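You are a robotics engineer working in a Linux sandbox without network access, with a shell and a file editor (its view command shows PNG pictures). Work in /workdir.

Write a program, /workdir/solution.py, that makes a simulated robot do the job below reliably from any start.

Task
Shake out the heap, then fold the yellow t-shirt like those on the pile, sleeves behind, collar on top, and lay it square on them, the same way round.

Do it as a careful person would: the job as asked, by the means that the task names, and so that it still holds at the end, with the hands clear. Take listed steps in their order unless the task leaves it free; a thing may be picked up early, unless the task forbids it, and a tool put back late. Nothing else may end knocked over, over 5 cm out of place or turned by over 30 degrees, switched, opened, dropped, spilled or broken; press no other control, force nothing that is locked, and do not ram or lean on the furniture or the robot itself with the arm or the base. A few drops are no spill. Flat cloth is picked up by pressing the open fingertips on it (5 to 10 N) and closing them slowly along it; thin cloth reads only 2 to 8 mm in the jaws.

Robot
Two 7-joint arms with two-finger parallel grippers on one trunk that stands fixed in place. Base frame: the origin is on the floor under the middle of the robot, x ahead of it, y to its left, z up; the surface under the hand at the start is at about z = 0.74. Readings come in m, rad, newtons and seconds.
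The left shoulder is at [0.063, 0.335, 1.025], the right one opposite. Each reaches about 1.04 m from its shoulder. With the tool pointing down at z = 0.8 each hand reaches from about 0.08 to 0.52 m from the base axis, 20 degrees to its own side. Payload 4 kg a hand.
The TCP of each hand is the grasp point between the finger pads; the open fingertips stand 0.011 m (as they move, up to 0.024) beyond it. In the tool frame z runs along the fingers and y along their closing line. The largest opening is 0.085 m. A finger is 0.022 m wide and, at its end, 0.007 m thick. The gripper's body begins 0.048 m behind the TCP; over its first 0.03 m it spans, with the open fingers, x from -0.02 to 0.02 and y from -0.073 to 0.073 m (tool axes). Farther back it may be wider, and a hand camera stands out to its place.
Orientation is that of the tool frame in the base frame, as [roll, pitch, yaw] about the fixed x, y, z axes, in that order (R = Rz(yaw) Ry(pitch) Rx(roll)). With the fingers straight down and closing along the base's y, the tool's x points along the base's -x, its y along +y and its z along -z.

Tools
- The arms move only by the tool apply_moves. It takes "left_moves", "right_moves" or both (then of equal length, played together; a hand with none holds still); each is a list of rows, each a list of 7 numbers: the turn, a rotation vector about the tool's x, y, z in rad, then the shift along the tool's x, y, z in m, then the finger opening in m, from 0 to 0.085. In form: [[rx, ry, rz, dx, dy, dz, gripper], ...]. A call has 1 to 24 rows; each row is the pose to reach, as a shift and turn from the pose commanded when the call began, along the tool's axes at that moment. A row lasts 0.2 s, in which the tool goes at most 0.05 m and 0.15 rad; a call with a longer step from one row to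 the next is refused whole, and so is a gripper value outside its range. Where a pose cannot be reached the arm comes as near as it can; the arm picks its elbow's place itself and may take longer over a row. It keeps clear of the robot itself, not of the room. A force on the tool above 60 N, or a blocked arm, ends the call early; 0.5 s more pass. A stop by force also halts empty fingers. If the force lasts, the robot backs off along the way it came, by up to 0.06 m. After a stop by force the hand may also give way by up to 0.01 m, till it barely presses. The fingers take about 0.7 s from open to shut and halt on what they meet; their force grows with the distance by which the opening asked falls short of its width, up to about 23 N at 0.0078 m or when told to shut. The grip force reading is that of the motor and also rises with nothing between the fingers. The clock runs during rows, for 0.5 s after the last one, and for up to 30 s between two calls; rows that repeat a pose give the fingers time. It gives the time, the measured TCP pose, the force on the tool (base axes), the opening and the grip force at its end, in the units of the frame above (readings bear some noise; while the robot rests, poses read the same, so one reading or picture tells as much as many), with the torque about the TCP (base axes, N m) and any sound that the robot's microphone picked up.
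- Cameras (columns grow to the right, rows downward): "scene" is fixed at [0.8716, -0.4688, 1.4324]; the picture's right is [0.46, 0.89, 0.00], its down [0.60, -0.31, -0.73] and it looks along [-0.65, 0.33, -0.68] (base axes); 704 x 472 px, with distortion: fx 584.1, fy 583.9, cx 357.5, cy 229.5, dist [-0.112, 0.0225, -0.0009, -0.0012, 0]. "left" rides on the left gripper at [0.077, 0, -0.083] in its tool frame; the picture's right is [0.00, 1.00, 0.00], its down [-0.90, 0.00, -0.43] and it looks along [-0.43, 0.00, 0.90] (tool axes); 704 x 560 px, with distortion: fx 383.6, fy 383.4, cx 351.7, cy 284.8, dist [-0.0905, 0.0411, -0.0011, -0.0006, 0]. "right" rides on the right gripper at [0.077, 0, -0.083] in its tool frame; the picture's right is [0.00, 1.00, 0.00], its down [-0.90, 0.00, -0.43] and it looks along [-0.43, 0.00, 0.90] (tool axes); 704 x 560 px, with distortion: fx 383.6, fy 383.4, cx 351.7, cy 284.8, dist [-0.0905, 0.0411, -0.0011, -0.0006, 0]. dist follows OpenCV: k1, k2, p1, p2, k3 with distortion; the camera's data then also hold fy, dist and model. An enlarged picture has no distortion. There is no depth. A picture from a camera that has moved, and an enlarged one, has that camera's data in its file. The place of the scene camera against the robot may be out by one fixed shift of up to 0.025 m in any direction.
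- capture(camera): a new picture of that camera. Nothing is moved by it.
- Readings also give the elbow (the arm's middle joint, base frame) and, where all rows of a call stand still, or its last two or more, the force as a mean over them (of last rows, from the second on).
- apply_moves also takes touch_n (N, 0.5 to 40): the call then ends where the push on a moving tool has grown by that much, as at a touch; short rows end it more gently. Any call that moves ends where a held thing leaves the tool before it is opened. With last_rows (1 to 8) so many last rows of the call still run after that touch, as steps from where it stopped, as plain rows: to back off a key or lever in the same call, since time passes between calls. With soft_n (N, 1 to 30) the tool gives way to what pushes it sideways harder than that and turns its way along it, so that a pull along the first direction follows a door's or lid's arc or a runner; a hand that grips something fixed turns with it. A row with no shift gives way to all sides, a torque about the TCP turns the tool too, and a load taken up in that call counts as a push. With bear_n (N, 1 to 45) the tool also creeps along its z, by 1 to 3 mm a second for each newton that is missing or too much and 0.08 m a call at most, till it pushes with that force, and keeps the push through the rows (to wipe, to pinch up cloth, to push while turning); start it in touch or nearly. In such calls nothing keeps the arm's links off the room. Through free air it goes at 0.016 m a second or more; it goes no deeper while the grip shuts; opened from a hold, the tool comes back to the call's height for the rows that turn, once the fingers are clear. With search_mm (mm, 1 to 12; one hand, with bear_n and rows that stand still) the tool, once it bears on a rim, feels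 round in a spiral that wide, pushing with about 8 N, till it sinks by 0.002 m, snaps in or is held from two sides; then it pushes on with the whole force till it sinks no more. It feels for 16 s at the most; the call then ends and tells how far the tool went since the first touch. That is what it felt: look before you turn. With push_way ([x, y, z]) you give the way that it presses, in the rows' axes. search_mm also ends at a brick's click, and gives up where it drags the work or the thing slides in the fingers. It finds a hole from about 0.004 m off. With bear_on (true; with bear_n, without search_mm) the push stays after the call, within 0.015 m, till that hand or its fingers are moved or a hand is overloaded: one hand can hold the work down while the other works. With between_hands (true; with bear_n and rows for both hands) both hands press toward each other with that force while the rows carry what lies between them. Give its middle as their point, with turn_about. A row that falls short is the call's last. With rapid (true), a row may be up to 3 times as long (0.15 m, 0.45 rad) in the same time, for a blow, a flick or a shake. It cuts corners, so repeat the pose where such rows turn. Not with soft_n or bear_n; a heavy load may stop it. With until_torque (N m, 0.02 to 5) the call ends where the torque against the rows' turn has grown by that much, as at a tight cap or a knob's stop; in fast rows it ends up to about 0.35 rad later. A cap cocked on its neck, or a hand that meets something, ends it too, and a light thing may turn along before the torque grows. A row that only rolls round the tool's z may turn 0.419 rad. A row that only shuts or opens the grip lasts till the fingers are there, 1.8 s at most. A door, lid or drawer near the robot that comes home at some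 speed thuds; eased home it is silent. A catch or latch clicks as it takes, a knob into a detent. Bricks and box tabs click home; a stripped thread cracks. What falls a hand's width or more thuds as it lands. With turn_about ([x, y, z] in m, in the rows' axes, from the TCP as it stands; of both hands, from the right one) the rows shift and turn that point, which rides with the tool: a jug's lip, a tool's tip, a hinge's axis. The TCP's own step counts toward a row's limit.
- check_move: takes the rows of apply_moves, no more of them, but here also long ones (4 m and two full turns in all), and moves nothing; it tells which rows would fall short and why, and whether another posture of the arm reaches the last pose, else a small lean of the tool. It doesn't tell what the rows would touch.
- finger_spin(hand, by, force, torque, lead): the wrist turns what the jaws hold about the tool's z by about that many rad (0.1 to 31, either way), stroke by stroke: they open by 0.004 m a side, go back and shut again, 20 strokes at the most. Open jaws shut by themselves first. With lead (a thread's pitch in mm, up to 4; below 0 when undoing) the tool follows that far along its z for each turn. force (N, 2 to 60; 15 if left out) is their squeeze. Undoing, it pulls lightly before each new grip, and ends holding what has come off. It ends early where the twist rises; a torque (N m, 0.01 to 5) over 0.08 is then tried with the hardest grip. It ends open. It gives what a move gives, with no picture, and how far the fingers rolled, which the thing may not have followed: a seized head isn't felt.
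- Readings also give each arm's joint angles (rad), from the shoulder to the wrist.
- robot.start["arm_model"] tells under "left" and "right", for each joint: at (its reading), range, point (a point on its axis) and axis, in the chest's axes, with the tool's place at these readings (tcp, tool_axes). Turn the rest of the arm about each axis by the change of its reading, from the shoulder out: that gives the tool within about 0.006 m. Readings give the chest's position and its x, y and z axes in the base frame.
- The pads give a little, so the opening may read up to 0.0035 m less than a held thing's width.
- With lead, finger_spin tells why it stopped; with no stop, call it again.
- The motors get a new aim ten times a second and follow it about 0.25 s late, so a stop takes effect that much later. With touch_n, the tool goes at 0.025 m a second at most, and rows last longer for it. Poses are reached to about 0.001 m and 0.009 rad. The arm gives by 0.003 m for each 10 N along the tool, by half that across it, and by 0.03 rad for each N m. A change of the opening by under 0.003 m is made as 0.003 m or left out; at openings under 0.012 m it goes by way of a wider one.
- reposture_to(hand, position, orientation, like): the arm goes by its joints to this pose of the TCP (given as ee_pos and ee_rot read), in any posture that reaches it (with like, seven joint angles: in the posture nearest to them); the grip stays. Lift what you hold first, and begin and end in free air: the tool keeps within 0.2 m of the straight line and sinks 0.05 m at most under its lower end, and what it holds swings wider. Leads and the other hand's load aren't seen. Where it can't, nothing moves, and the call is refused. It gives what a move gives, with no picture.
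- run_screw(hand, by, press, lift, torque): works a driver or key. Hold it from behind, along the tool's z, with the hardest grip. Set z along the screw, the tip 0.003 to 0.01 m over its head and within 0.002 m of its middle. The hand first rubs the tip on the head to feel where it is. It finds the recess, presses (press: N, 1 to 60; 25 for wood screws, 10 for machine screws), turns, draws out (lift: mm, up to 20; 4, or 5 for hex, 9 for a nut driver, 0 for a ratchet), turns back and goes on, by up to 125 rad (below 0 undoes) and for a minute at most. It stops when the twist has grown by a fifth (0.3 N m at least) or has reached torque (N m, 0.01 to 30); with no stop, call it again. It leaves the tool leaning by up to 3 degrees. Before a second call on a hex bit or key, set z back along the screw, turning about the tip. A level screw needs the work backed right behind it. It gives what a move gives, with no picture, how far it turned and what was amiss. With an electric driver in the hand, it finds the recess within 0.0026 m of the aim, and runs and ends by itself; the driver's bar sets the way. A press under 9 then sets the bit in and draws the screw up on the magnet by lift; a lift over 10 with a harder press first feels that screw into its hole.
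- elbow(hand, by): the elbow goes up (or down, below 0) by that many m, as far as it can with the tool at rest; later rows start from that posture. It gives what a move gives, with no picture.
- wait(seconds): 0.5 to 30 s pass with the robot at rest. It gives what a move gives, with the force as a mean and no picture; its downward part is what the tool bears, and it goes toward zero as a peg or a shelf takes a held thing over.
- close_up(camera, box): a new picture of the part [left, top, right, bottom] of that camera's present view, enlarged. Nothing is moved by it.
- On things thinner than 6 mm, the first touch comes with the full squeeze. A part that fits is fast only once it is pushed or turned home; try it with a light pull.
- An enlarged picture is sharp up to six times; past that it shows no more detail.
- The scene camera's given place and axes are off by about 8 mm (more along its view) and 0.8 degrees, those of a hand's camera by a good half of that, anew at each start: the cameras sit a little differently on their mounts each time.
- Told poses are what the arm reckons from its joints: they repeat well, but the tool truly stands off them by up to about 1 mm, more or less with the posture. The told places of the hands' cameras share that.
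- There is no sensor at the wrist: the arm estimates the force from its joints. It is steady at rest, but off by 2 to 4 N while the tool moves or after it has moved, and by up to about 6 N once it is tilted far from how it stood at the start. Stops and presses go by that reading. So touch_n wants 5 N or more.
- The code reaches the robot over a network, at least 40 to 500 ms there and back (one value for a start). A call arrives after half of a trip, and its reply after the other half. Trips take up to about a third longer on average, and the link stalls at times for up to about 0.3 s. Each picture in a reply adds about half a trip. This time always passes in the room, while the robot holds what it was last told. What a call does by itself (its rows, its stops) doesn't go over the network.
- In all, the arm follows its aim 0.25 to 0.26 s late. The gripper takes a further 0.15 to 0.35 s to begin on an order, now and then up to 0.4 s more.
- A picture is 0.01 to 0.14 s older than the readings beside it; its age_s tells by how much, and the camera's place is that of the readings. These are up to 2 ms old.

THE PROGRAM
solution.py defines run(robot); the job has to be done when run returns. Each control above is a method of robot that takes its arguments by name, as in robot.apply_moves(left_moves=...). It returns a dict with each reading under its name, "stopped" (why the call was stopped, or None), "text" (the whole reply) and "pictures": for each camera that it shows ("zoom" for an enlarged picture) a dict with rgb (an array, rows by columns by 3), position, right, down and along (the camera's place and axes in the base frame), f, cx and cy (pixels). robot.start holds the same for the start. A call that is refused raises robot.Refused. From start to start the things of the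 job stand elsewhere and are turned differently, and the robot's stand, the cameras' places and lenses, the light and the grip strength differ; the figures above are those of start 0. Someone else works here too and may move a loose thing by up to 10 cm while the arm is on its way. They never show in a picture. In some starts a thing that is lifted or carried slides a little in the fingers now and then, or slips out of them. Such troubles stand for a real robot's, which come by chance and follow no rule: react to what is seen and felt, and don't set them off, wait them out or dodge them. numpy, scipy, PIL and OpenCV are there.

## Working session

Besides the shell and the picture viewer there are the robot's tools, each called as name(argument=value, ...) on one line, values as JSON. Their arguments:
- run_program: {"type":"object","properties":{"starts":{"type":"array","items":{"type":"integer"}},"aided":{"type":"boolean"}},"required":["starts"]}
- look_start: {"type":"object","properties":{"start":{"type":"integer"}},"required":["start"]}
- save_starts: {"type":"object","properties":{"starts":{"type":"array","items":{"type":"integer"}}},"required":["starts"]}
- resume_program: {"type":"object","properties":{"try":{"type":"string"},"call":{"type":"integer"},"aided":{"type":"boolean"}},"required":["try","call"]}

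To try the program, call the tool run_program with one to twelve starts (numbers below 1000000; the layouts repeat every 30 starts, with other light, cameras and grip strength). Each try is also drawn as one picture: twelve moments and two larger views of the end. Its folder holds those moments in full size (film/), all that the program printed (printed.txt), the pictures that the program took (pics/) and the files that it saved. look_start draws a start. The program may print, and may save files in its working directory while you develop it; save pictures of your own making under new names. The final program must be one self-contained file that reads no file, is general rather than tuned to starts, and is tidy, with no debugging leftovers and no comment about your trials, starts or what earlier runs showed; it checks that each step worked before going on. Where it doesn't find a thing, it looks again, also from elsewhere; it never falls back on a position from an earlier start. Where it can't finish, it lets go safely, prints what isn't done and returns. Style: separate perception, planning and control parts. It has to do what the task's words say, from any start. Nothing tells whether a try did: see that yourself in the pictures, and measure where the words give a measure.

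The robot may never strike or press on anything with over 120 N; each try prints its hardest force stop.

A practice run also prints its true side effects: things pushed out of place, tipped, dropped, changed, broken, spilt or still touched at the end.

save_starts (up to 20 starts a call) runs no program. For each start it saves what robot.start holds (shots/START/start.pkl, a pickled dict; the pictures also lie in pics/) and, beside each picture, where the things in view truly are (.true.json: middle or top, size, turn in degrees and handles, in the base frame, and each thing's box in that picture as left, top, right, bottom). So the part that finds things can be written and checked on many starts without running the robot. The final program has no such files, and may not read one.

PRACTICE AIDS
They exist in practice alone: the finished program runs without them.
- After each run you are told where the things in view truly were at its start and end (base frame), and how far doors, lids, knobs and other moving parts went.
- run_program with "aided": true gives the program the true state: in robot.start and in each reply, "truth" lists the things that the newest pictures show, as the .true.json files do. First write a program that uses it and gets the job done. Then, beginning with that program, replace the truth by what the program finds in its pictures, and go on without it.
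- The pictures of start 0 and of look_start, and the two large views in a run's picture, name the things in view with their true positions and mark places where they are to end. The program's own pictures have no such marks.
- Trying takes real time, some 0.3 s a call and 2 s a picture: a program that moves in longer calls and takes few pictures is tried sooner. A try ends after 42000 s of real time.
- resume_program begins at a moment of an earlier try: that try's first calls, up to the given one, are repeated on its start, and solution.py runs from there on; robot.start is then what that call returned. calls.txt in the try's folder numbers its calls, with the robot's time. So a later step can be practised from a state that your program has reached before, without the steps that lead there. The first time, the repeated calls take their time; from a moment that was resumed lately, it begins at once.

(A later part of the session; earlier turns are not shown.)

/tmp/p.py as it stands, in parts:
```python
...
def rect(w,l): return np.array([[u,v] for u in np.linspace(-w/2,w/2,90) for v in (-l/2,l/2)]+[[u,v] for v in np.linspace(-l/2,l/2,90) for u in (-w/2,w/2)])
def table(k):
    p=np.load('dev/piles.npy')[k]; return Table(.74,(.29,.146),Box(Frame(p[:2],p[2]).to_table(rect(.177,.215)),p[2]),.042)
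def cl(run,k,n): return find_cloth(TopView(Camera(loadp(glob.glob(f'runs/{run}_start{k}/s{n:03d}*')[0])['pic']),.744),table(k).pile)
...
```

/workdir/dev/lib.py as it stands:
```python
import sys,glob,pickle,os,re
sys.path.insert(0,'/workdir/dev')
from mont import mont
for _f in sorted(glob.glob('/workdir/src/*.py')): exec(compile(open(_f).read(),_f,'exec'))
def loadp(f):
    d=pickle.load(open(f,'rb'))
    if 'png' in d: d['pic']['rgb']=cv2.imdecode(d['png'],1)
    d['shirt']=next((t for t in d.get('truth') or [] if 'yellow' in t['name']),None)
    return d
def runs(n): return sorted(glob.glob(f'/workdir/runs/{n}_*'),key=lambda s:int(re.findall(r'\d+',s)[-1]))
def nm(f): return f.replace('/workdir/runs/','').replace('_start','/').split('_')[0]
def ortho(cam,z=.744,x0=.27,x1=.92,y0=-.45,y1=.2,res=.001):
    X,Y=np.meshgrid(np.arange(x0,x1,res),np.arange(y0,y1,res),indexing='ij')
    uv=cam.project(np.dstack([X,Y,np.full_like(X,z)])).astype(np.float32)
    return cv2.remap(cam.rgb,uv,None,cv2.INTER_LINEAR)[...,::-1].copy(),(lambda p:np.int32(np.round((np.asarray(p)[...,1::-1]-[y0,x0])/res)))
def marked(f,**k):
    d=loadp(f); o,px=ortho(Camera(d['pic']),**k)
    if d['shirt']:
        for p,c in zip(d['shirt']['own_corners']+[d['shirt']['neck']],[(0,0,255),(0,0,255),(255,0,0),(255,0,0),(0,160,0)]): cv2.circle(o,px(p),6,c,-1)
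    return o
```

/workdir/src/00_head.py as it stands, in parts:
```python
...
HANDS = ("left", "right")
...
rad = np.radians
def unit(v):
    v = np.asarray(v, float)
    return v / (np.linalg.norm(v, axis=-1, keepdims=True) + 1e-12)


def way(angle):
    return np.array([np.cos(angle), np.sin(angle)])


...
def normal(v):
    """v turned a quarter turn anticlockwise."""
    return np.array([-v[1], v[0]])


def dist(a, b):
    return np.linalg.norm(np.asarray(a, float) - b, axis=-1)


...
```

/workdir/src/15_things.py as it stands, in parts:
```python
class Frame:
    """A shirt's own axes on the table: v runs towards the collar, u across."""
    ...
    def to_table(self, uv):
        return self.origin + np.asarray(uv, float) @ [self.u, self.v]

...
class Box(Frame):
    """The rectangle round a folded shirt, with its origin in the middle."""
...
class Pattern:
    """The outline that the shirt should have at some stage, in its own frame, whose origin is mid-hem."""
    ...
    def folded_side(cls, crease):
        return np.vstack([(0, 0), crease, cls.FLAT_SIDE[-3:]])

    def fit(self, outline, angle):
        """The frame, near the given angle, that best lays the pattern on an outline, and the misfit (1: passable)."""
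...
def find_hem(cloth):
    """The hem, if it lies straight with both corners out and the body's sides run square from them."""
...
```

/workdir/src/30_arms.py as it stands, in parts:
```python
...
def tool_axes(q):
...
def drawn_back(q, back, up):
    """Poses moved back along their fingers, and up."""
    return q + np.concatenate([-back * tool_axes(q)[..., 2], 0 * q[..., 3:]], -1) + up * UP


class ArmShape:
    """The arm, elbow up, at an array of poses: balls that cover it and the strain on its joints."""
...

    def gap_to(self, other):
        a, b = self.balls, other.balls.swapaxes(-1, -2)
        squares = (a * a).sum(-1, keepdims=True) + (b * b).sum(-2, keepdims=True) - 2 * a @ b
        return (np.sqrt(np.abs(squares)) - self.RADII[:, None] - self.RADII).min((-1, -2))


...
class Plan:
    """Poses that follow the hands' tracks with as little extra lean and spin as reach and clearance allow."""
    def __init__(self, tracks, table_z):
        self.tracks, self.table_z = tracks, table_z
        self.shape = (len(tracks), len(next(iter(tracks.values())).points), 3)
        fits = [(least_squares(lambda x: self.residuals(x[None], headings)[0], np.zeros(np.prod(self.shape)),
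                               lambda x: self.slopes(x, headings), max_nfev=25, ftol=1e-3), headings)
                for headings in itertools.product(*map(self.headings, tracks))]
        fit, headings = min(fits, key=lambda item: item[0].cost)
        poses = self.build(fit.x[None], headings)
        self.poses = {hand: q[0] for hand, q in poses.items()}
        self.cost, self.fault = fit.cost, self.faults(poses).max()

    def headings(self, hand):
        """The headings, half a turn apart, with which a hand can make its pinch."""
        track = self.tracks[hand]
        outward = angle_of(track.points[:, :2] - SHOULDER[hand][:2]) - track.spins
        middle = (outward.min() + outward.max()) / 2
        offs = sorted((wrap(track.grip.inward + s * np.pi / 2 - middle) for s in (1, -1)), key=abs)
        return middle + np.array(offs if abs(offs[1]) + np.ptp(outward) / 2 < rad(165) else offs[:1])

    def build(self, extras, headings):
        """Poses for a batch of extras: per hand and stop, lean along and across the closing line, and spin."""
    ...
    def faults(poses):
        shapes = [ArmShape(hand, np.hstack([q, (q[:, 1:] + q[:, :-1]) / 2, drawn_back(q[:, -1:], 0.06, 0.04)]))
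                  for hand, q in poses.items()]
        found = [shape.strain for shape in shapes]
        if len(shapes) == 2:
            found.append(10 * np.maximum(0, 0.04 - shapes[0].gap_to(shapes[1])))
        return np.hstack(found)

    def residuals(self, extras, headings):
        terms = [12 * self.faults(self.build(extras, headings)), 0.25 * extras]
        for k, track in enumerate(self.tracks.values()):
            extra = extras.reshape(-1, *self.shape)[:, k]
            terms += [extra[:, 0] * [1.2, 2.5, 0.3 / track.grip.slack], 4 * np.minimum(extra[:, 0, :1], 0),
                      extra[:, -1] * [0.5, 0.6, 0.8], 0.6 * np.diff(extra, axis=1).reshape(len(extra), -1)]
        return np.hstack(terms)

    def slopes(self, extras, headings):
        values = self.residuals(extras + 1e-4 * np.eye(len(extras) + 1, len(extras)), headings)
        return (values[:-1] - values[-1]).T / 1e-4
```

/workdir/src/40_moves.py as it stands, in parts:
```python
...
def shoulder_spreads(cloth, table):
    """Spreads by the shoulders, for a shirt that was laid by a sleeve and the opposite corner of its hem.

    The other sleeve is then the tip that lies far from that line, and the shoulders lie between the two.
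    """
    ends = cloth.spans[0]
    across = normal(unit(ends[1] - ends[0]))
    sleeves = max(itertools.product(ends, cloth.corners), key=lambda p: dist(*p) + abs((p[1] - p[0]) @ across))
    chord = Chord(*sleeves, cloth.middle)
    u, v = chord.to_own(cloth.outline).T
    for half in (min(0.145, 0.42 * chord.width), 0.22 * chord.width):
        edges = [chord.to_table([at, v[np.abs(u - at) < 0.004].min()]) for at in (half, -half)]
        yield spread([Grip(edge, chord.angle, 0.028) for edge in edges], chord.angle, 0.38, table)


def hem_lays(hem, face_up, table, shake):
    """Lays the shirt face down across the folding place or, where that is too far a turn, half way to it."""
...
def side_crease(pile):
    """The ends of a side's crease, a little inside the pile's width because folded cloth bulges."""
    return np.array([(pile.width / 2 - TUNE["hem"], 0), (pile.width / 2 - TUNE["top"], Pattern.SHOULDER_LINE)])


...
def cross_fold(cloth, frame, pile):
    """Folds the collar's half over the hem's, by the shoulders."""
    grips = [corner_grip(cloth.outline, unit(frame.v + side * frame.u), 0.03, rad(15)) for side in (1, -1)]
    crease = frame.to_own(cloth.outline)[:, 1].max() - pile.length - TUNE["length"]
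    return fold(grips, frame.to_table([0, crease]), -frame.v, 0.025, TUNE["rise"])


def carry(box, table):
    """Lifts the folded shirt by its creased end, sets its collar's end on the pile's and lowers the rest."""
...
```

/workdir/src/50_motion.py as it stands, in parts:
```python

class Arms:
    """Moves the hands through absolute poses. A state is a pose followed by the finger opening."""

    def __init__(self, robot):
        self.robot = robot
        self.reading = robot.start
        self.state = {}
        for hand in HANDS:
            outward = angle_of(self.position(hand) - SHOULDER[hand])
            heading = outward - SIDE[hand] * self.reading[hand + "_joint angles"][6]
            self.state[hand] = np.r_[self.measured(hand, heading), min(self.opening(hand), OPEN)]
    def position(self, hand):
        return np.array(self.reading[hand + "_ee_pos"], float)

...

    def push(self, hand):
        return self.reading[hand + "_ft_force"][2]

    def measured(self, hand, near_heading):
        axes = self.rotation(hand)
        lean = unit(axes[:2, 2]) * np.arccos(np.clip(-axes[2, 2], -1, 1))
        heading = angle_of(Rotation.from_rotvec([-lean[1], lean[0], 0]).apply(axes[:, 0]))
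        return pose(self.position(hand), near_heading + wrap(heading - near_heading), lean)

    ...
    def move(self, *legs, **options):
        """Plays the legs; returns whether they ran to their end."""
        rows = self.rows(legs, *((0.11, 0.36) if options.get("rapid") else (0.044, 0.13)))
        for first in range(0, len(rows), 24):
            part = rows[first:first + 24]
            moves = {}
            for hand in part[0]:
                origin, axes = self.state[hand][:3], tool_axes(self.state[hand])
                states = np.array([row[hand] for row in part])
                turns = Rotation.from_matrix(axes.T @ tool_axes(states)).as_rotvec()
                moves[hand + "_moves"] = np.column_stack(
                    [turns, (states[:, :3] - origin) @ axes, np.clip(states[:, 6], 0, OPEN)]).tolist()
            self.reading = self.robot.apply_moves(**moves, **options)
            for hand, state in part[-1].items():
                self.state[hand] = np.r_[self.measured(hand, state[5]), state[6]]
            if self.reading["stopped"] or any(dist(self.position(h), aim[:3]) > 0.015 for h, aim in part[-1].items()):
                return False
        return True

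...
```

```bash
cd /workdir; python3 - <<'E'
p='/workdir/src/40_moves.py'; s=open(p).read()
s=s.replace('''    ends = cloth.spans[0]
    across = normal(unit(ends[1] - ends[0]))
    sleeves = max(itertools.product(ends, cloth.corners), key=lambda p: dist(*p) + abs((p[1] - p[0]) @ across))
''','''    ends = [max(cloth.corners, key=lambda corner: corner @ [-0.6, side]) for side in (1, -1)]
    sleeves = max(itertools.product(ends, cloth.corners), key=lambda pair: dist(*pair) + pair[1][0])
''').replace("that was laid by a sleeve","that was spread by a sleeve").replace("lies far from that line, and","lies farthest out, and")
open(p,'w').write(s)
E
cat > /tmp/q.py <<'E'
exec(open('/tmp/p.py').read().split("if __name__")[0])
def why(m,T):
    for hands in itertools.permutations(HANDS):
        P=Plan(dict(zip(hands,m.tracks)),T.z); print(hands,round(P.cost,2),round(P.fault,3))
        Q={h:np.vstack([q,drawn_back(q[-1:],.06,.04)]) for h,q in P.poses.items()}
        S={h:ArmShape(h,q) for h,q in Q.items()}
        for h in S: print('  ',h,S[h].strain.reshape(7,-1).max(1),S[h].strain.reshape(7,-1).argmax(1),np.degrees(P.poses[h][:,3:]).round().astype(int).tolist())
        print('   gap',S['left'].gap_to(S['right']))
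T=table(1); c=cl('005',1,45); why(next(hem_lays(find_hem(c),1,T,0)),T)
T=table(10); S=Pattern.folded_side(side_crease(T.pile)); c=cl('008',10,30); F,m=Pattern(S,S).fit(c.outline,FOLDING_ANGLE); why(cross_fold(c,F,T.pile),T)
B=Box(Frame([.565,0],rad(88)).to_table(rect(.18,.22)),rad(88)); why(carry(B,table(7)),table(7))
E
python3 /tmp/q.py
```

```text
hem 0.006 0.1 ('left', 'right') 7.63 0.192
   left [0.003 0.    0.    0.    0.    0.    0.042] [3 0 0 0 0 0 6] [[-5, 0, -92], [-1, 13, -96], [28, -19, -146], [33, -52, -185], [20, -32, -184], [9, -16, -177], [24, -12, -165]]
   right [0.099 0.005 0.    0.    0.119 0.    0.034] [7 3 0 0 7 0 5] [[-5, 0, 89], [0, -1, 90], [5, -10, 46], [-4, -18, 2], [-1, -15, -3], [46, -8, 5], [5, -36, -2]]
   gap [0.072 0.047 0.066 0.044 0.046 0.146 0.021 0.025]
('right', 'left') 74.45 0.696
   right [0.    0.    0.    0.048 0.    0.    0.   ] [7 0 0 1 0 0 0] [[-14, 40, 110], [70, 7, 67], [20, 42, 32], [23, 13, -5], [9, 12, -1], [0, -8, 0], [2, 16, 1]]
   left [0.272 0.    0.    0.    0.    0.    0.006] [1 0 0 0 0 0 6] [[15, -38, -79], [-13, -45, -99], [8, -34, -162], [1, -38, -188], [-7, -16, -184], [1, -17, -174], [-17, 1, -174]]
   gap [0.008 0.033 0.02  0.04  0.04  0.041 0.04  0.042]
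('left', 'right') 1.77 0.104
   left [0.    0.    0.    0.    0.    0.024 0.   ] [0 0 0 0 0 5 0] [[16, 3, -48], [17, 4, -33], [13, -7, -18], [15, -9, -3], [17, -14, 12], [19, -23, 28], [20, -25, 42]]
   right [0.012 0.    0.    0.    0.    0.    0.   ] [5 0 0 0 0 0 0] [[-2, 9, 42], [0, 20, 28], [-8, 15, 12], [-16, 8, -3], [-4, -1, -18], [5, -6, -32], [13, -8, -48]]
   gap [0.037 0.03  0.04  0.041 0.04  0.039 0.039 0.049]
('right', 'left') 4.02 0.014
   right [0.    0.    0.001 0.    0.    0.    0.   ] [0 0 0 0 0 0 0] [[25, 21, -40], [16, 13, -29], [16, 4, -17], [18, -2, -5], [20, -5, 9], [22, -6, 25], [19, -6, 41]]
   left [0.011 0.    0.    0.    0.    0.    0.   ] [0 0 0 0 0 0 0] [[17, -17, 22], [9, -21, 19], [1, -22, 8], [-7, -22, -6], [-14, -21, -20], [-17, -25, -34], [-18, -28, -49]]
   gap [0.039 0.043 0.039 0.045 0.046 0.04  0.04  0.04 ]
carry [[0.065, -0.085], [-0.065, -0.085]] 0.195 0.185 0.0 0.973 ('left', 'right') 683.26 0.939
   left [0.909 0.    0.    0.09  0.    0.076 0.   ] [8 0 0 5 0 8 0] [[-3, -1, 37], [-1, 2, 23], [-7, -12, -2], [-23, -104, -49], [61, -74, -63], [57, -73, -58], [11, -88, -54], [16, -76, -30], [17, -74, -16]]
   right [0.    0.01  0.014 0.    0.    0.01  0.027] [0 3 3 0 0 0 8] [[10, 14, 135], [16, 11, 153], [18, 5, 178], [60, -18, 145], [-14, -38, 112], [-16, -21, 118], [24, 9, 80], [42, 36, 36], [67, 59, 25]]
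   gap [ 0.038  0.043  0.045  0.073 -0.024 -0.032 -0.013 -0.017 -0.009  0.06 ]
('right', 'left') 1.19 0.015
   right [0. 0. 0. 0. 0. 0. 0.] [5 0 0 0 0 0 0] [[-12, 19, 42], [-9, 24, 21], [-7, 16, -4], [-8, 19, -33], [-4, -6, -67], [-4, 9, -64], [-8, 13, -44], [-19, 8, -24], [-37, -18, -6]]
   left [0.002 0.    0.    0.    0.    0.002 0.   ] [6 0 0 0 0 7 0] [[17, 10, -47], [21, 10, -28], [21, 2, -5], [27, -9, -40], [30, -49, -69], [31, -45, -62], [29, -44, -72], [34, -57, -70], [-6, -75, -77]]
   gap [0.039 0.042 0.04  0.04  0.049 0.073 0.04  0.05  0.083 0.129]
```

```bash
cd /workdir; cat > /tmp/r.py <<'E'
exec(open('/tmp/p.py').read().split("if __name__")[0])
def tryit(m,T,hands):
    P=Plan(dict(zip(hands,m.tracks)),T.z); n=np.prod(P.shape)
    for hd in itertools.product(*map(P.headings,P.tracks)):
        Q={h:q[0] for h,q in P.build(np.zeros((1,n)),hd).items()}; S={h:ArmShape(h,q) for h,q in Q.items()}
        print(np.degrees(hd).round(),'gap0',S['left'].gap_to(S['right']))
        nf=P.faults(P.build(np.zeros((1,n)),hd)).shape[1]
        for ws in ((1,),(.1,1),(.08,.3,1)):
          for meth in ('trf','lm'):
            x=np.zeros(n); t=time.time()
            for w in ws:
                W=np.ones(P.residuals(x[None],hd).shape[1]); W[:nf]=w
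                f=least_squares(lambda x:W*P.residuals(x[None],hd)[0],x,lambda x:W[:,None]*P.slopes(x,hd),max_nfev=40,ftol=1e-3,method=meth); x=f.x
            print('   ',ws,meth,round(f.cost,2),P.faults(P.build(x[None],hd)).max().round(3),round(time.time()-t,1),end='')
        print()
T=table(1); c=cl('005',1,45); tryit(next(hem_lays(find_hem(c),1,T,0)),T,HANDS)
T=table(10); S=Pattern.folded_side(side_crease(T.pile)); c=cl('008',10,30); F,m=Pattern(S,S).fit(c.outline,FOLDING_ANGLE); tryit(cross_fold(c,F,T.pile),T,HANDS)
B=Box(Frame([.565,0],rad(88)).to_table(rect(.18,.22)),rad(88)); tryit(carry(B,table(7)),table(7),HANDS[::-1])
E
OMP_NUM_THREADS=1 python3 /tmp/r.py
```

```text
hem 0.006 0.1 [89. 89.] gap0 [ 0.132  0.132  0.132  0.073  0.068 -0.018 -0.009]
    (1,) trf 12.92 0.349 0.1    (1,) lm 7.15 0.212 0.1    (0.1, 1) trf 9.27 0.249 0.2    (0.1, 1) lm 5.97 0.211 0.2    (0.08, 0.3, 1) trf 12.21 0.25 0.3    (0.08, 0.3, 1) lm 6.29 0.212 0.3
[-91.  89.] gap0 [ 0.072  0.072  0.072  0.072  0.068 -0.018 -0.009]
    (1,) trf 7.63 0.192 0.1    (1,) lm 7.06 0.184 0.1    (0.1, 1) trf 9.74 0.195 0.4    (0.1, 1) lm 7.06 0.2 0.3    (0.08, 0.3, 1) trf 11.88 0.236 0.3    (0.08, 0.3, 1) lm 6.97 0.198 0.4
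[-48.  42.] gap0 [ 0.011 -0.023 -0.044 -0.024  0.024  0.063  0.08 ]
    (1,) trf 1.68 0.102 0.4    (1,) lm 0.46 0.034 0.2    (0.1, 1) trf 0.23 0.003 0.1    (0.1, 1) lm 0.23 0.003 0.1    (0.08, 0.3, 1) trf 0.23 0.005 0.2    (0.08, 0.3, 1) lm 0.24 0.012 0.2
carry [[0.065, -0.085], [-0.065, -0.085]] 0.195 0.185 0.0 0.973 [ 43. -47.] gap0 [ 0.012 -0.025  0.017  0.01   0.013  0.014 -0.025 -0.046 -0.051]
    (1,) trf 1.06 0.009 0.4    (1,) lm 0.69 0.003 0.3    (0.1, 1) trf 0.23 0.003 0.3    (0.1, 1) lm 0.23 0.003 0.3    (0.08, 0.3, 1) trf 0.23 0.003 0.4    (0.08, 0.3, 1) lm 0.23 0.003 0.4
```

```bash
cd /workdir; python3 - <<'E'
p='/workdir/src/30_arms.py'; s=open(p).read()
a=s.index("        fits = [(least_squares"); b=s.index("    def headings")
s=s[:a]+'''        fits = [(self.fit(headings, upright), headings) for upright in (False, True)
                for headings in itertools.product(*map(self.headings, tracks))]
        fit, headings = min(fits, key=lambda item: item[0].cost)
        poses = self.build(fit.x[None], headings)
        self.poses = {hand: q[0] for hand, q in poses.items()}
        self.cost, self.fault = fit.cost, self.faults(poses).max()

    def fit(self, headings, upright):
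        """Searches from the tracks' own leans or from upright hands, with soft limits first."""
        extras = np.zeros(self.shape)
        for k, track in enumerate(self.tracks.values()):
            closing = way(track.grip.inward + track.spins)
            extras[k, :, :2] -= upright * np.sum(track.leans.T * [closing, normal(closing)], 1).T
        for stiffness in (2.0, 12.0):
            def slopes(x):
                values = self.residuals(x + 1e-4 * np.eye(len(x) + 1, len(x)), headings, stiffness)
                return (values[:-1] - values[-1]).T / 1e-4

            fit = least_squares(lambda x: self.residuals(x[None], headings, stiffness)[0], extras.ravel(), slopes,
                                max_nfev=30, ftol=1e-3)
            extras = fit.x
        return fit

'''+s[b:]
s=s[:s.index("\n    def slopes(self")]
s=s.replace("def residuals(self, extras, headings):\n        terms = [12 *","def residuals(self, extras, headings, stiffness):\n        terms = [stiffness *")
s=s.replace('''        found = [shape.strain for shape in shapes]
''','''        found = [shape.strain for shape in shapes]
        found += [np.maximum(0, dist(q[:, [0, -1], 3:5], 0) - rad([38, 50])) for q in poses.values()]
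''')
open(p,'w').write(s)
E
export OMP_NUM_THREADS=1; python3 /tmp/p.py | sed 's/np.float64//g' | grep -v -E "^(trail|tips)" | cut -c1-230
```

```text
should plans [0.382, 0.005] [28.921, 0.38] 4.6 ('l', [[2, -1, -127], [37, -14, -91], [38, -2, -90]]) ('r', [[-5, 3, 54], [28, -1, 92], [7, -10, 90]])
     [(0.166), (0.151)]
should plans [0.191, 0.002] [22.557, 0.436] 2.5 ('l', [[-5, -3, -58], [36, -15, -90], [38, -3, -90]]) ('r', [[-5, -3, 122], [29, -1, 92], [7, -10, 90]])
     [(0.156), (0.162)]
should plans [0.365, 0.005] [21.82, 0.382] 3.2 ('l', [[3, 0, -137], [34, -13, -91], [37, -2, -90]]) ('r', [[-4, 4, 45], [32, -1, 91], [12, -11, 90]])
     [(0.209), (0.09)]
should plans [0.19, 0.002] [59.897, 0.395] 2.6 ('l', [[-5, -4, -54], [36, -15, -90], [38, -3, -90]]) ('r', [[-5, -3, 127], [29, -1, 92], [8, -10, 90]])
     [(0.158), (0.155)]
should plans [0.313, 0.004] [53.934, 0.387] 3.7 ('l', [[1, 0, -127], [36, -14, -91], [38, -2, -90]]) ('r', [[-5, 4, 53], [29, -1, 92], [8, -10, 90]])
     [(0.184), (0.13)]
should plans [0.185, 0.002] [124.967, 0.737] 2.1 ('l', [[-4, -4, -49], [35, -15, -90], [37, -3, -90]]) ('r', [[-4, -4, 131], [30, -1, 92], [9, -10, 90]])
     [(0.156), (0.161)]
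should plans [0.496, 0.007] [62.517, 0.383] 3.3 ('l', [[5, -2, -132], [36, -13, -92], [38, -2, -90]]) ('r', [[-5, 4, 51], [30, -1, 92], [9, -11, 90]])
     [(0.156), (0.164)]
hem 0.006 0.1 hem plans [0.143, 0.001] [8.098, 0.058] 0.8 ('l', [[-6, -1, -91], [8, -33, -2], [0, -36, -2]]) ('r', [[-6, 0, -91], [21, 16, -2], [19, -11, -2]])
hem plans [0.229, 0.01] [11.152, 0.157] 1.5 ('l', [[-5, 0, 89], [39, -46, 0], [6, -46, -2]]) ('r', [[-6, 0, 89], [-5, 5, -2], [-2, -14, -2]])
hem 0.017 0.132 hem plans [0.241, 0.003] [92.944, 0.87] 0.7 ('l', [[-2, -6, -88], [10, -33, -2], [0, -35, -2]]) ('r', [[-6, 0, -92], [22, 16, -3], [18, -10, -3]])
hem plans [0.319, 0.008] [28.038, 0.313] 1.6 ('l', [[-1, -5, 90], [37, -48, 1], [5, -47, -2]]) ('r', [[-6, 0, 88], [-5, 4, -2], [-3, -14, -2]])
hem 0.01 0.114 hem plans [0.251, 0.004] [10.074, 0.111] 0.8 ('l', [[-1, -5, -97], [9, -33, -2], [0, -36, -2]]) ('r', [[-6, 1, -100], [22, 16, -2], [19, -10, -3]])
hem plans [0.328, 0.01] [83.256, 0.585] 1.6 ('l', [[-1, -4, 83], [39, -46, 2], [6, -46, -2]]) ('r', [[-6, 1, 80], [-5, 6, -2], [-2, -14, -2]])
hem 0.005 0.149 rehem plans [0.331, 0.004] [0.302, 0.01] 1.5 ('r', [[3, -4, -3], [-5, 4, -1], [-2, -14, -2]]) ('l', [[1, -23, -3], [39, -46, 2], [6, -46, -2]])
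rehem plans [0.408, 0.004] [73.782, 0.485] 1.2 ('l', [[0, -7, -4], [37, -16, -90], [38, -3, -90]]) ('r', [[12, -2, 181], [32, -6, 95], [8, -11, 90]])
[0.581 0.097] 266.6 0.51 fold plans [0.047, 0.004] [199.04, 0.826] 2.7 ('l', [[6, 0, -93], [1, 0, -93], [-25, 0, -93]]) ('r', [[4, -6, 86], [2, 0, 87], [-22, 2, 87]])
[0.574 0.097] 266.1 0.46 fold plans [0.198, 0.005] [271.736, 0.918] 3.4 ('l', [[-3, -3, -93], [2, -1, -94], [31, -2, -95]]) ('r', [[2, 4, 82], [3, 0, 84], [28, -6, 85]])
[0.585 0.099] 266.7 0.92 fold plans [0.236, 0.003] [2.961, 0.015] 1.0 ('l', [[14, 3, -51], [19, -6, -4], [20, -25, 42]]) ('r', [[-3, 15, 40], [-9, 11, -4], [6, 0, -48]])
[0.581 0.096] 266.6 0.51 fold plans [0.048, 0.004] [195.407, 0.72] 3.7 ('l', [[6, 0, -93], [1, -1, -93], [-25, 0, -93]]) ('r', [[4, -6, 86], [2, 0, 87], [-22, 2, 87]])
[0.575 0.095] 268.0 0.63 fold plans [0.195, 0.005] [386.037, 1.237] 4.0 ('l', [[-3, -3, -92], [2, -1, -92], [31, -1, -93]]) ('r', [[2, 3, 84], [3, -1, 87], [29, -6, 87]])
[0.583 0.1  ] 265.8 0.57 fold plans [1.403, 0.114] [3.521, 0.03] 1.2 ('l', [[21, -1, -51], [29, -3, -4], [26, -30, 40]]) ('r', [[-12, 17, 39], [-17, 13, -3], [-2, 8, -44]])
carry [[0.065, -0.085], [-0.065, -0.085]] 0.195 0.185 0.0 0.94 carry10 plans [245.327, 0.613] [0.131, 0.002] 1.8 ('r', [[-11, 18, 43], [-4, 10, -76], [17, 25, -31]]) ('l', [[17, 10, -47], [20, -46, -76], [18, -31, -121]])
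carry [[0.065, -0.085], [-0.065, -0.085]] 0.195 0.185 0.0 1.026 carry1 plans [478.832, 0.944] [0.252, 0.005] 1.5 ('r', [[-11, 18, 43], [12, 16, -89], [22, 23, -43]]) ('l', [[17, 10, -47], [29, -68, -96], [25, -38, -134]])
carry [[0.065, -0.085], [-0.065, -0.085]] 0.195 0.185 0.0 1.035 carry3 plans [243.411, 0.86] [0.304, 0.005] 1.7 ('r', [[-11, 18, 43], [9, 9, -101], [26, 16, -56]]) ('l', [[17, 10, -47], [30, -74, -111], [17, -34, -147]])
carry [[0.065, -0.085], [-0.065, -0.085]] 0.195 0.185 0.0 0.973 carry7 plans [680.322, 0.932] [0.457, 0.039] 1.8 ('r', [[-11, 17, 43], [3, 9, -62], [4, 26, -17]]) ('l', [[17, 10, -47], [31, -48, -64], [18, -49, -111]])
carry [[0.065, -0.085], [-0.065, -0.085]] 0.195 0.152 -0.005 1.062 carry8 plans [399.995, 0.949] [0.386, 0.018] 2.2 ('r', [[-11, 18, 43], [10, 15, -99], [25, 18, -54]]) ('l', [[17, 10, -47], [31, -77, -106], [19, -39, -144]])
carry [[0.065, -0.085], [-0.065, -0.085]] 0.195 0.143 -0.014 1.075 carry9 plans [166.132, 0.736] [0.616, 0.038] 2.7 ('r', [[-11, 18, 43], [9, 6, -115], [29, 11, -68]]) ('l', [[17, 10, -47], [31, -76, -117], [10, -37, -159]])
carry [[0.065, -0.085], [-0.065, -0.085]] 0.195 0.145 -0.011 1.072 carry17 plans [195.078, 0.777] [0.532, 0.032] 2.1 ('r', [[-11, 18, 43], [14, 13, -113], [29, 12, -68]]) ('l', [[17, 10, -47], [27, -77, -118], [11, -38, -158]])
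carry [[0.065, -0.085], [-0.065, -0.085]] 0.195 0.181 0.0 1.043 carry19 plans [212.158, 0.852] [0.394, 0.018] 1.9 ('r', [[-11, 18, 43], [12, 16, -102], [26, 17, -57]]) ('l', [[17, 10, -47], [35, -75, -109], [17, -33, -147]])
```

```bash
cd /workdir; python3 - <<'E'
p='/workdir/src/30_arms.py'; s=open(p).read()
s=s.replace('''    def gap_to(self, other):
''','''    def crowding(self, other):
        """By how much the two arms come closer than they should."""
''').replace('''        return (np.sqrt(np.abs(squares)) - self.RADII[:, None] - self.RADII).min((-1, -2))
''','''        gaps = np.sqrt(np.abs(squares)) - self.RADII[:, None] - self.RADII
        return np.linalg.norm(np.maximum(0, 0.038 - gaps), axis=(-1, -2))
''').replace("10 * np.maximum(0, 0.04 - shapes[0].gap_to(shapes[1]))","10 * shapes[0].crowding(shapes[1])")
open(p,'w').write(s)

p='/workdir/src/50_motion.py'; s=open(p).read()
s=s.replace("\n\nclass Arms:","\n\n# ---------------------------------------------------------------- control\n\n\nclass Arms:")
s=s.replace('''    def push(self, hand):
        return self.reading[hand + "_ft_force"][2]
''','''    def tension(self):
        """How hard something pulls the hands towards each other."""
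        between = unit(self.position("right") - self.position("left"))
        return min(between @ self.reading["left_ft_force"], -between @ self.reading["right_ft_force"])
''')
a=s.index("            for hand, state in part[-1].items():\n                self.state")
s=s[:a]+'''            self.state.update(part[-1])
            if self.reading["stopped"] or any(dist(self.position(h), aim[:3]) > 0.012 for h, aim in part[-1].items()):
                for hand, aim in part[-1].items():
                    self.state[hand] = np.r_[self.measured(hand, aim[5]), aim[6]]
                return False
        return True

    def travel(self, poses):
        """Takes empty hands through free air to their poses, one after the other, and leaves their elbows up."""
        waiting = {hand: q for hand, q in poses.items() if dist(q, self.state[hand][:6]) > 0.02}
        for hand in 2 * list(waiting):
            if hand in waiting and self.reposture(hand, waiting[hand]):
                del waiting[hand]
        return not waiting or self.move(waiting)

    def reposture(self, hand, q):
        try:
            self.reading = self.robot.reposture_to(
                hand=hand, position=q[:3].tolist(), like=ArmShape(hand, q[None]).joints[0].tolist(),
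                orientation=Rotation.from_matrix(tool_axes(q)).as_euler("xyz").tolist())
        except self.robot.Refused:
            return False
        self.state[hand] = np.r_[self.measured(hand, q[5]), self.state[hand][6]]
        return not self.reading["stopped"]
'''
open(p,'w').write(s)
E
grep -h -E "SHORT" runs/01*/log.txt runs/009*/log.txt | cut -c1-420 | head -20; grep -h -c . runs/005_start2/log.txt; sed -n 12,22p runs/005_start2/log.txt | cut -c1-250
```

```text
#24 apply_moves go t=332.8 real=251 rows=22 l[0.533, -0.46, 1.007] F2.7 w0.0053 sw10 r[0.58, -0.617, 1.017] F-0.4 w0.0053 sw3 SHORT 0.008 [-0.553, 0.939, 0.007, 0.483, -0.105, 1.908, -0.787] 
#17 apply_moves release t=310.1 real=253 rows=7 l[0.498, -0.442, 0.873] F3.2 w0.0276 sw0 SHORT 0.026 [0.979, 1.159, 0.021, 0.717, -0.459, 0.59, -0.756] r[0.568, -0.64, 0.872] F-0.5 w0.0283 sw5 SHORT 0.037 [-0.663, 1.332, 0.07, 0.182, -0.326, 2.07, -2.11]  right hand out of reach, approached as far as the arm can: row 6 (row 6: joint 6 at its end (1 is at the shoulder); short by 0.009 m and 0.0 rad)
#10 apply_moves release t=244.2 real=134 rows=7 l[0.572, 0.079, 0.804] F2.2 w0.0283 sw11 SHORT 0.056 [0.33, 1.314, -0.161, 0.461, -0.042, 1.861, 1.169] r[0.646, -0.218, 0.803] F1.0 w0.0276 sw14 SHORT 0.059 [0.148, 1.45, -0.042, 0.108, -0.037, 2.037, -1.749]  right hand out of reach, approached as far as the arm can: row 5 (row 5: joint 6 at its end (1 is at the shoulder); short by 0.005 m and 0.0 rad)
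#19 apply_moves go t=307.2 real=351 rows=24 l[0.493, -0.012, 0.906] F1.0 w0.0055 sw35 SHORT 0.462 [0.295, 0.754, -0.925, 1.651, 1.126, 1.096, -1.307] r[0.644, -0.042, 0.889] F-0.4 w0.0048 sw81 SHORT 0.597 [3.058, -1.295, 1.618, 0.946, 1.129, 1.553, -0.684]  right hand out of reach, approached as far as the arm can: row 5 (row 5: joint 1 at its end (1 is at the shoulder); short by 0.024 m and 0.087 rad)
59
#9 apply_moves feel t=19.6 real=16 rows=7 r[0.4478, -0.1303, 1.299] F[1.3, 1.7, -0.9] w0.0851 
#10 apply_moves look t=21.4 real=18 rows=1 l[0.4007, 0.3002, 1.0203] F[-0.6, -1.0, -0.1] w0.0851 r[0.4509, -0.1296, 1.2999] F[-0.4, 0.3, -0.4] w0.0851 
#11 capture run t=None real=19 {'top_z': 0.813, 'own_corners': [[0.51, -0.2, 0.742], [0.42, -0.219, 0.742], [0.39, -0.246, 0.741], [0.572, -0.226, 0.741]], 'lies_open': 0.2, 'neck': [0.453, -0.357, 0.742]}
#12 close_up run t=None real=20 {'top_z': 0.813, 'own_corners': [[0.51, -0.2, 0.742], [0.42, -0.219, 0.742], [0.39, -0.246, 0.741], [0.572, -0.226, 0.741]], 'lies_open': 0.2, 'neck': [0.453, -0.357, 0.742]}
plan 0.2308 0.0011 [[8.0, 8.0, 46.0], [25.0, 5.0, 46.0], [54.0, 7.0, 46.0], [34.0, 4.0, 46.0], [21.0, 3.0, 46.0], [11.0, 1.0, 46.0]]
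#13 apply_moves pinch t=24.9 real=22 rows=4 r[0.5678, -0.1997, 0.9035] F[1.1, 1.2, -1.3] w0.0403 
#14 apply_moves pinch t=34.0 real=227 rows=10 r[0.5695, -0.2014, 0.7682] F[1.0, 1.1, 3.5] w0.007 
pinched [0.007]
#15 apply_moves trail t=39.4 real=335 rows=16 r[0.8425, -0.2613, 1.3107] F[-1.2, 1.3, -2.8] w0.0037 
#16 apply_moves trail t=45.0 real=433 rows=20 r[0.3877, 0.0219, 0.7842] F[-0.1, -0.9, -0.2] w0.0037 
#17 apply_moves release t=47.9 real=465 rows=4 r[0.3868, 0.0219, 0.8731] F[0.2, 0.6, 0.1] w0.0355 
```

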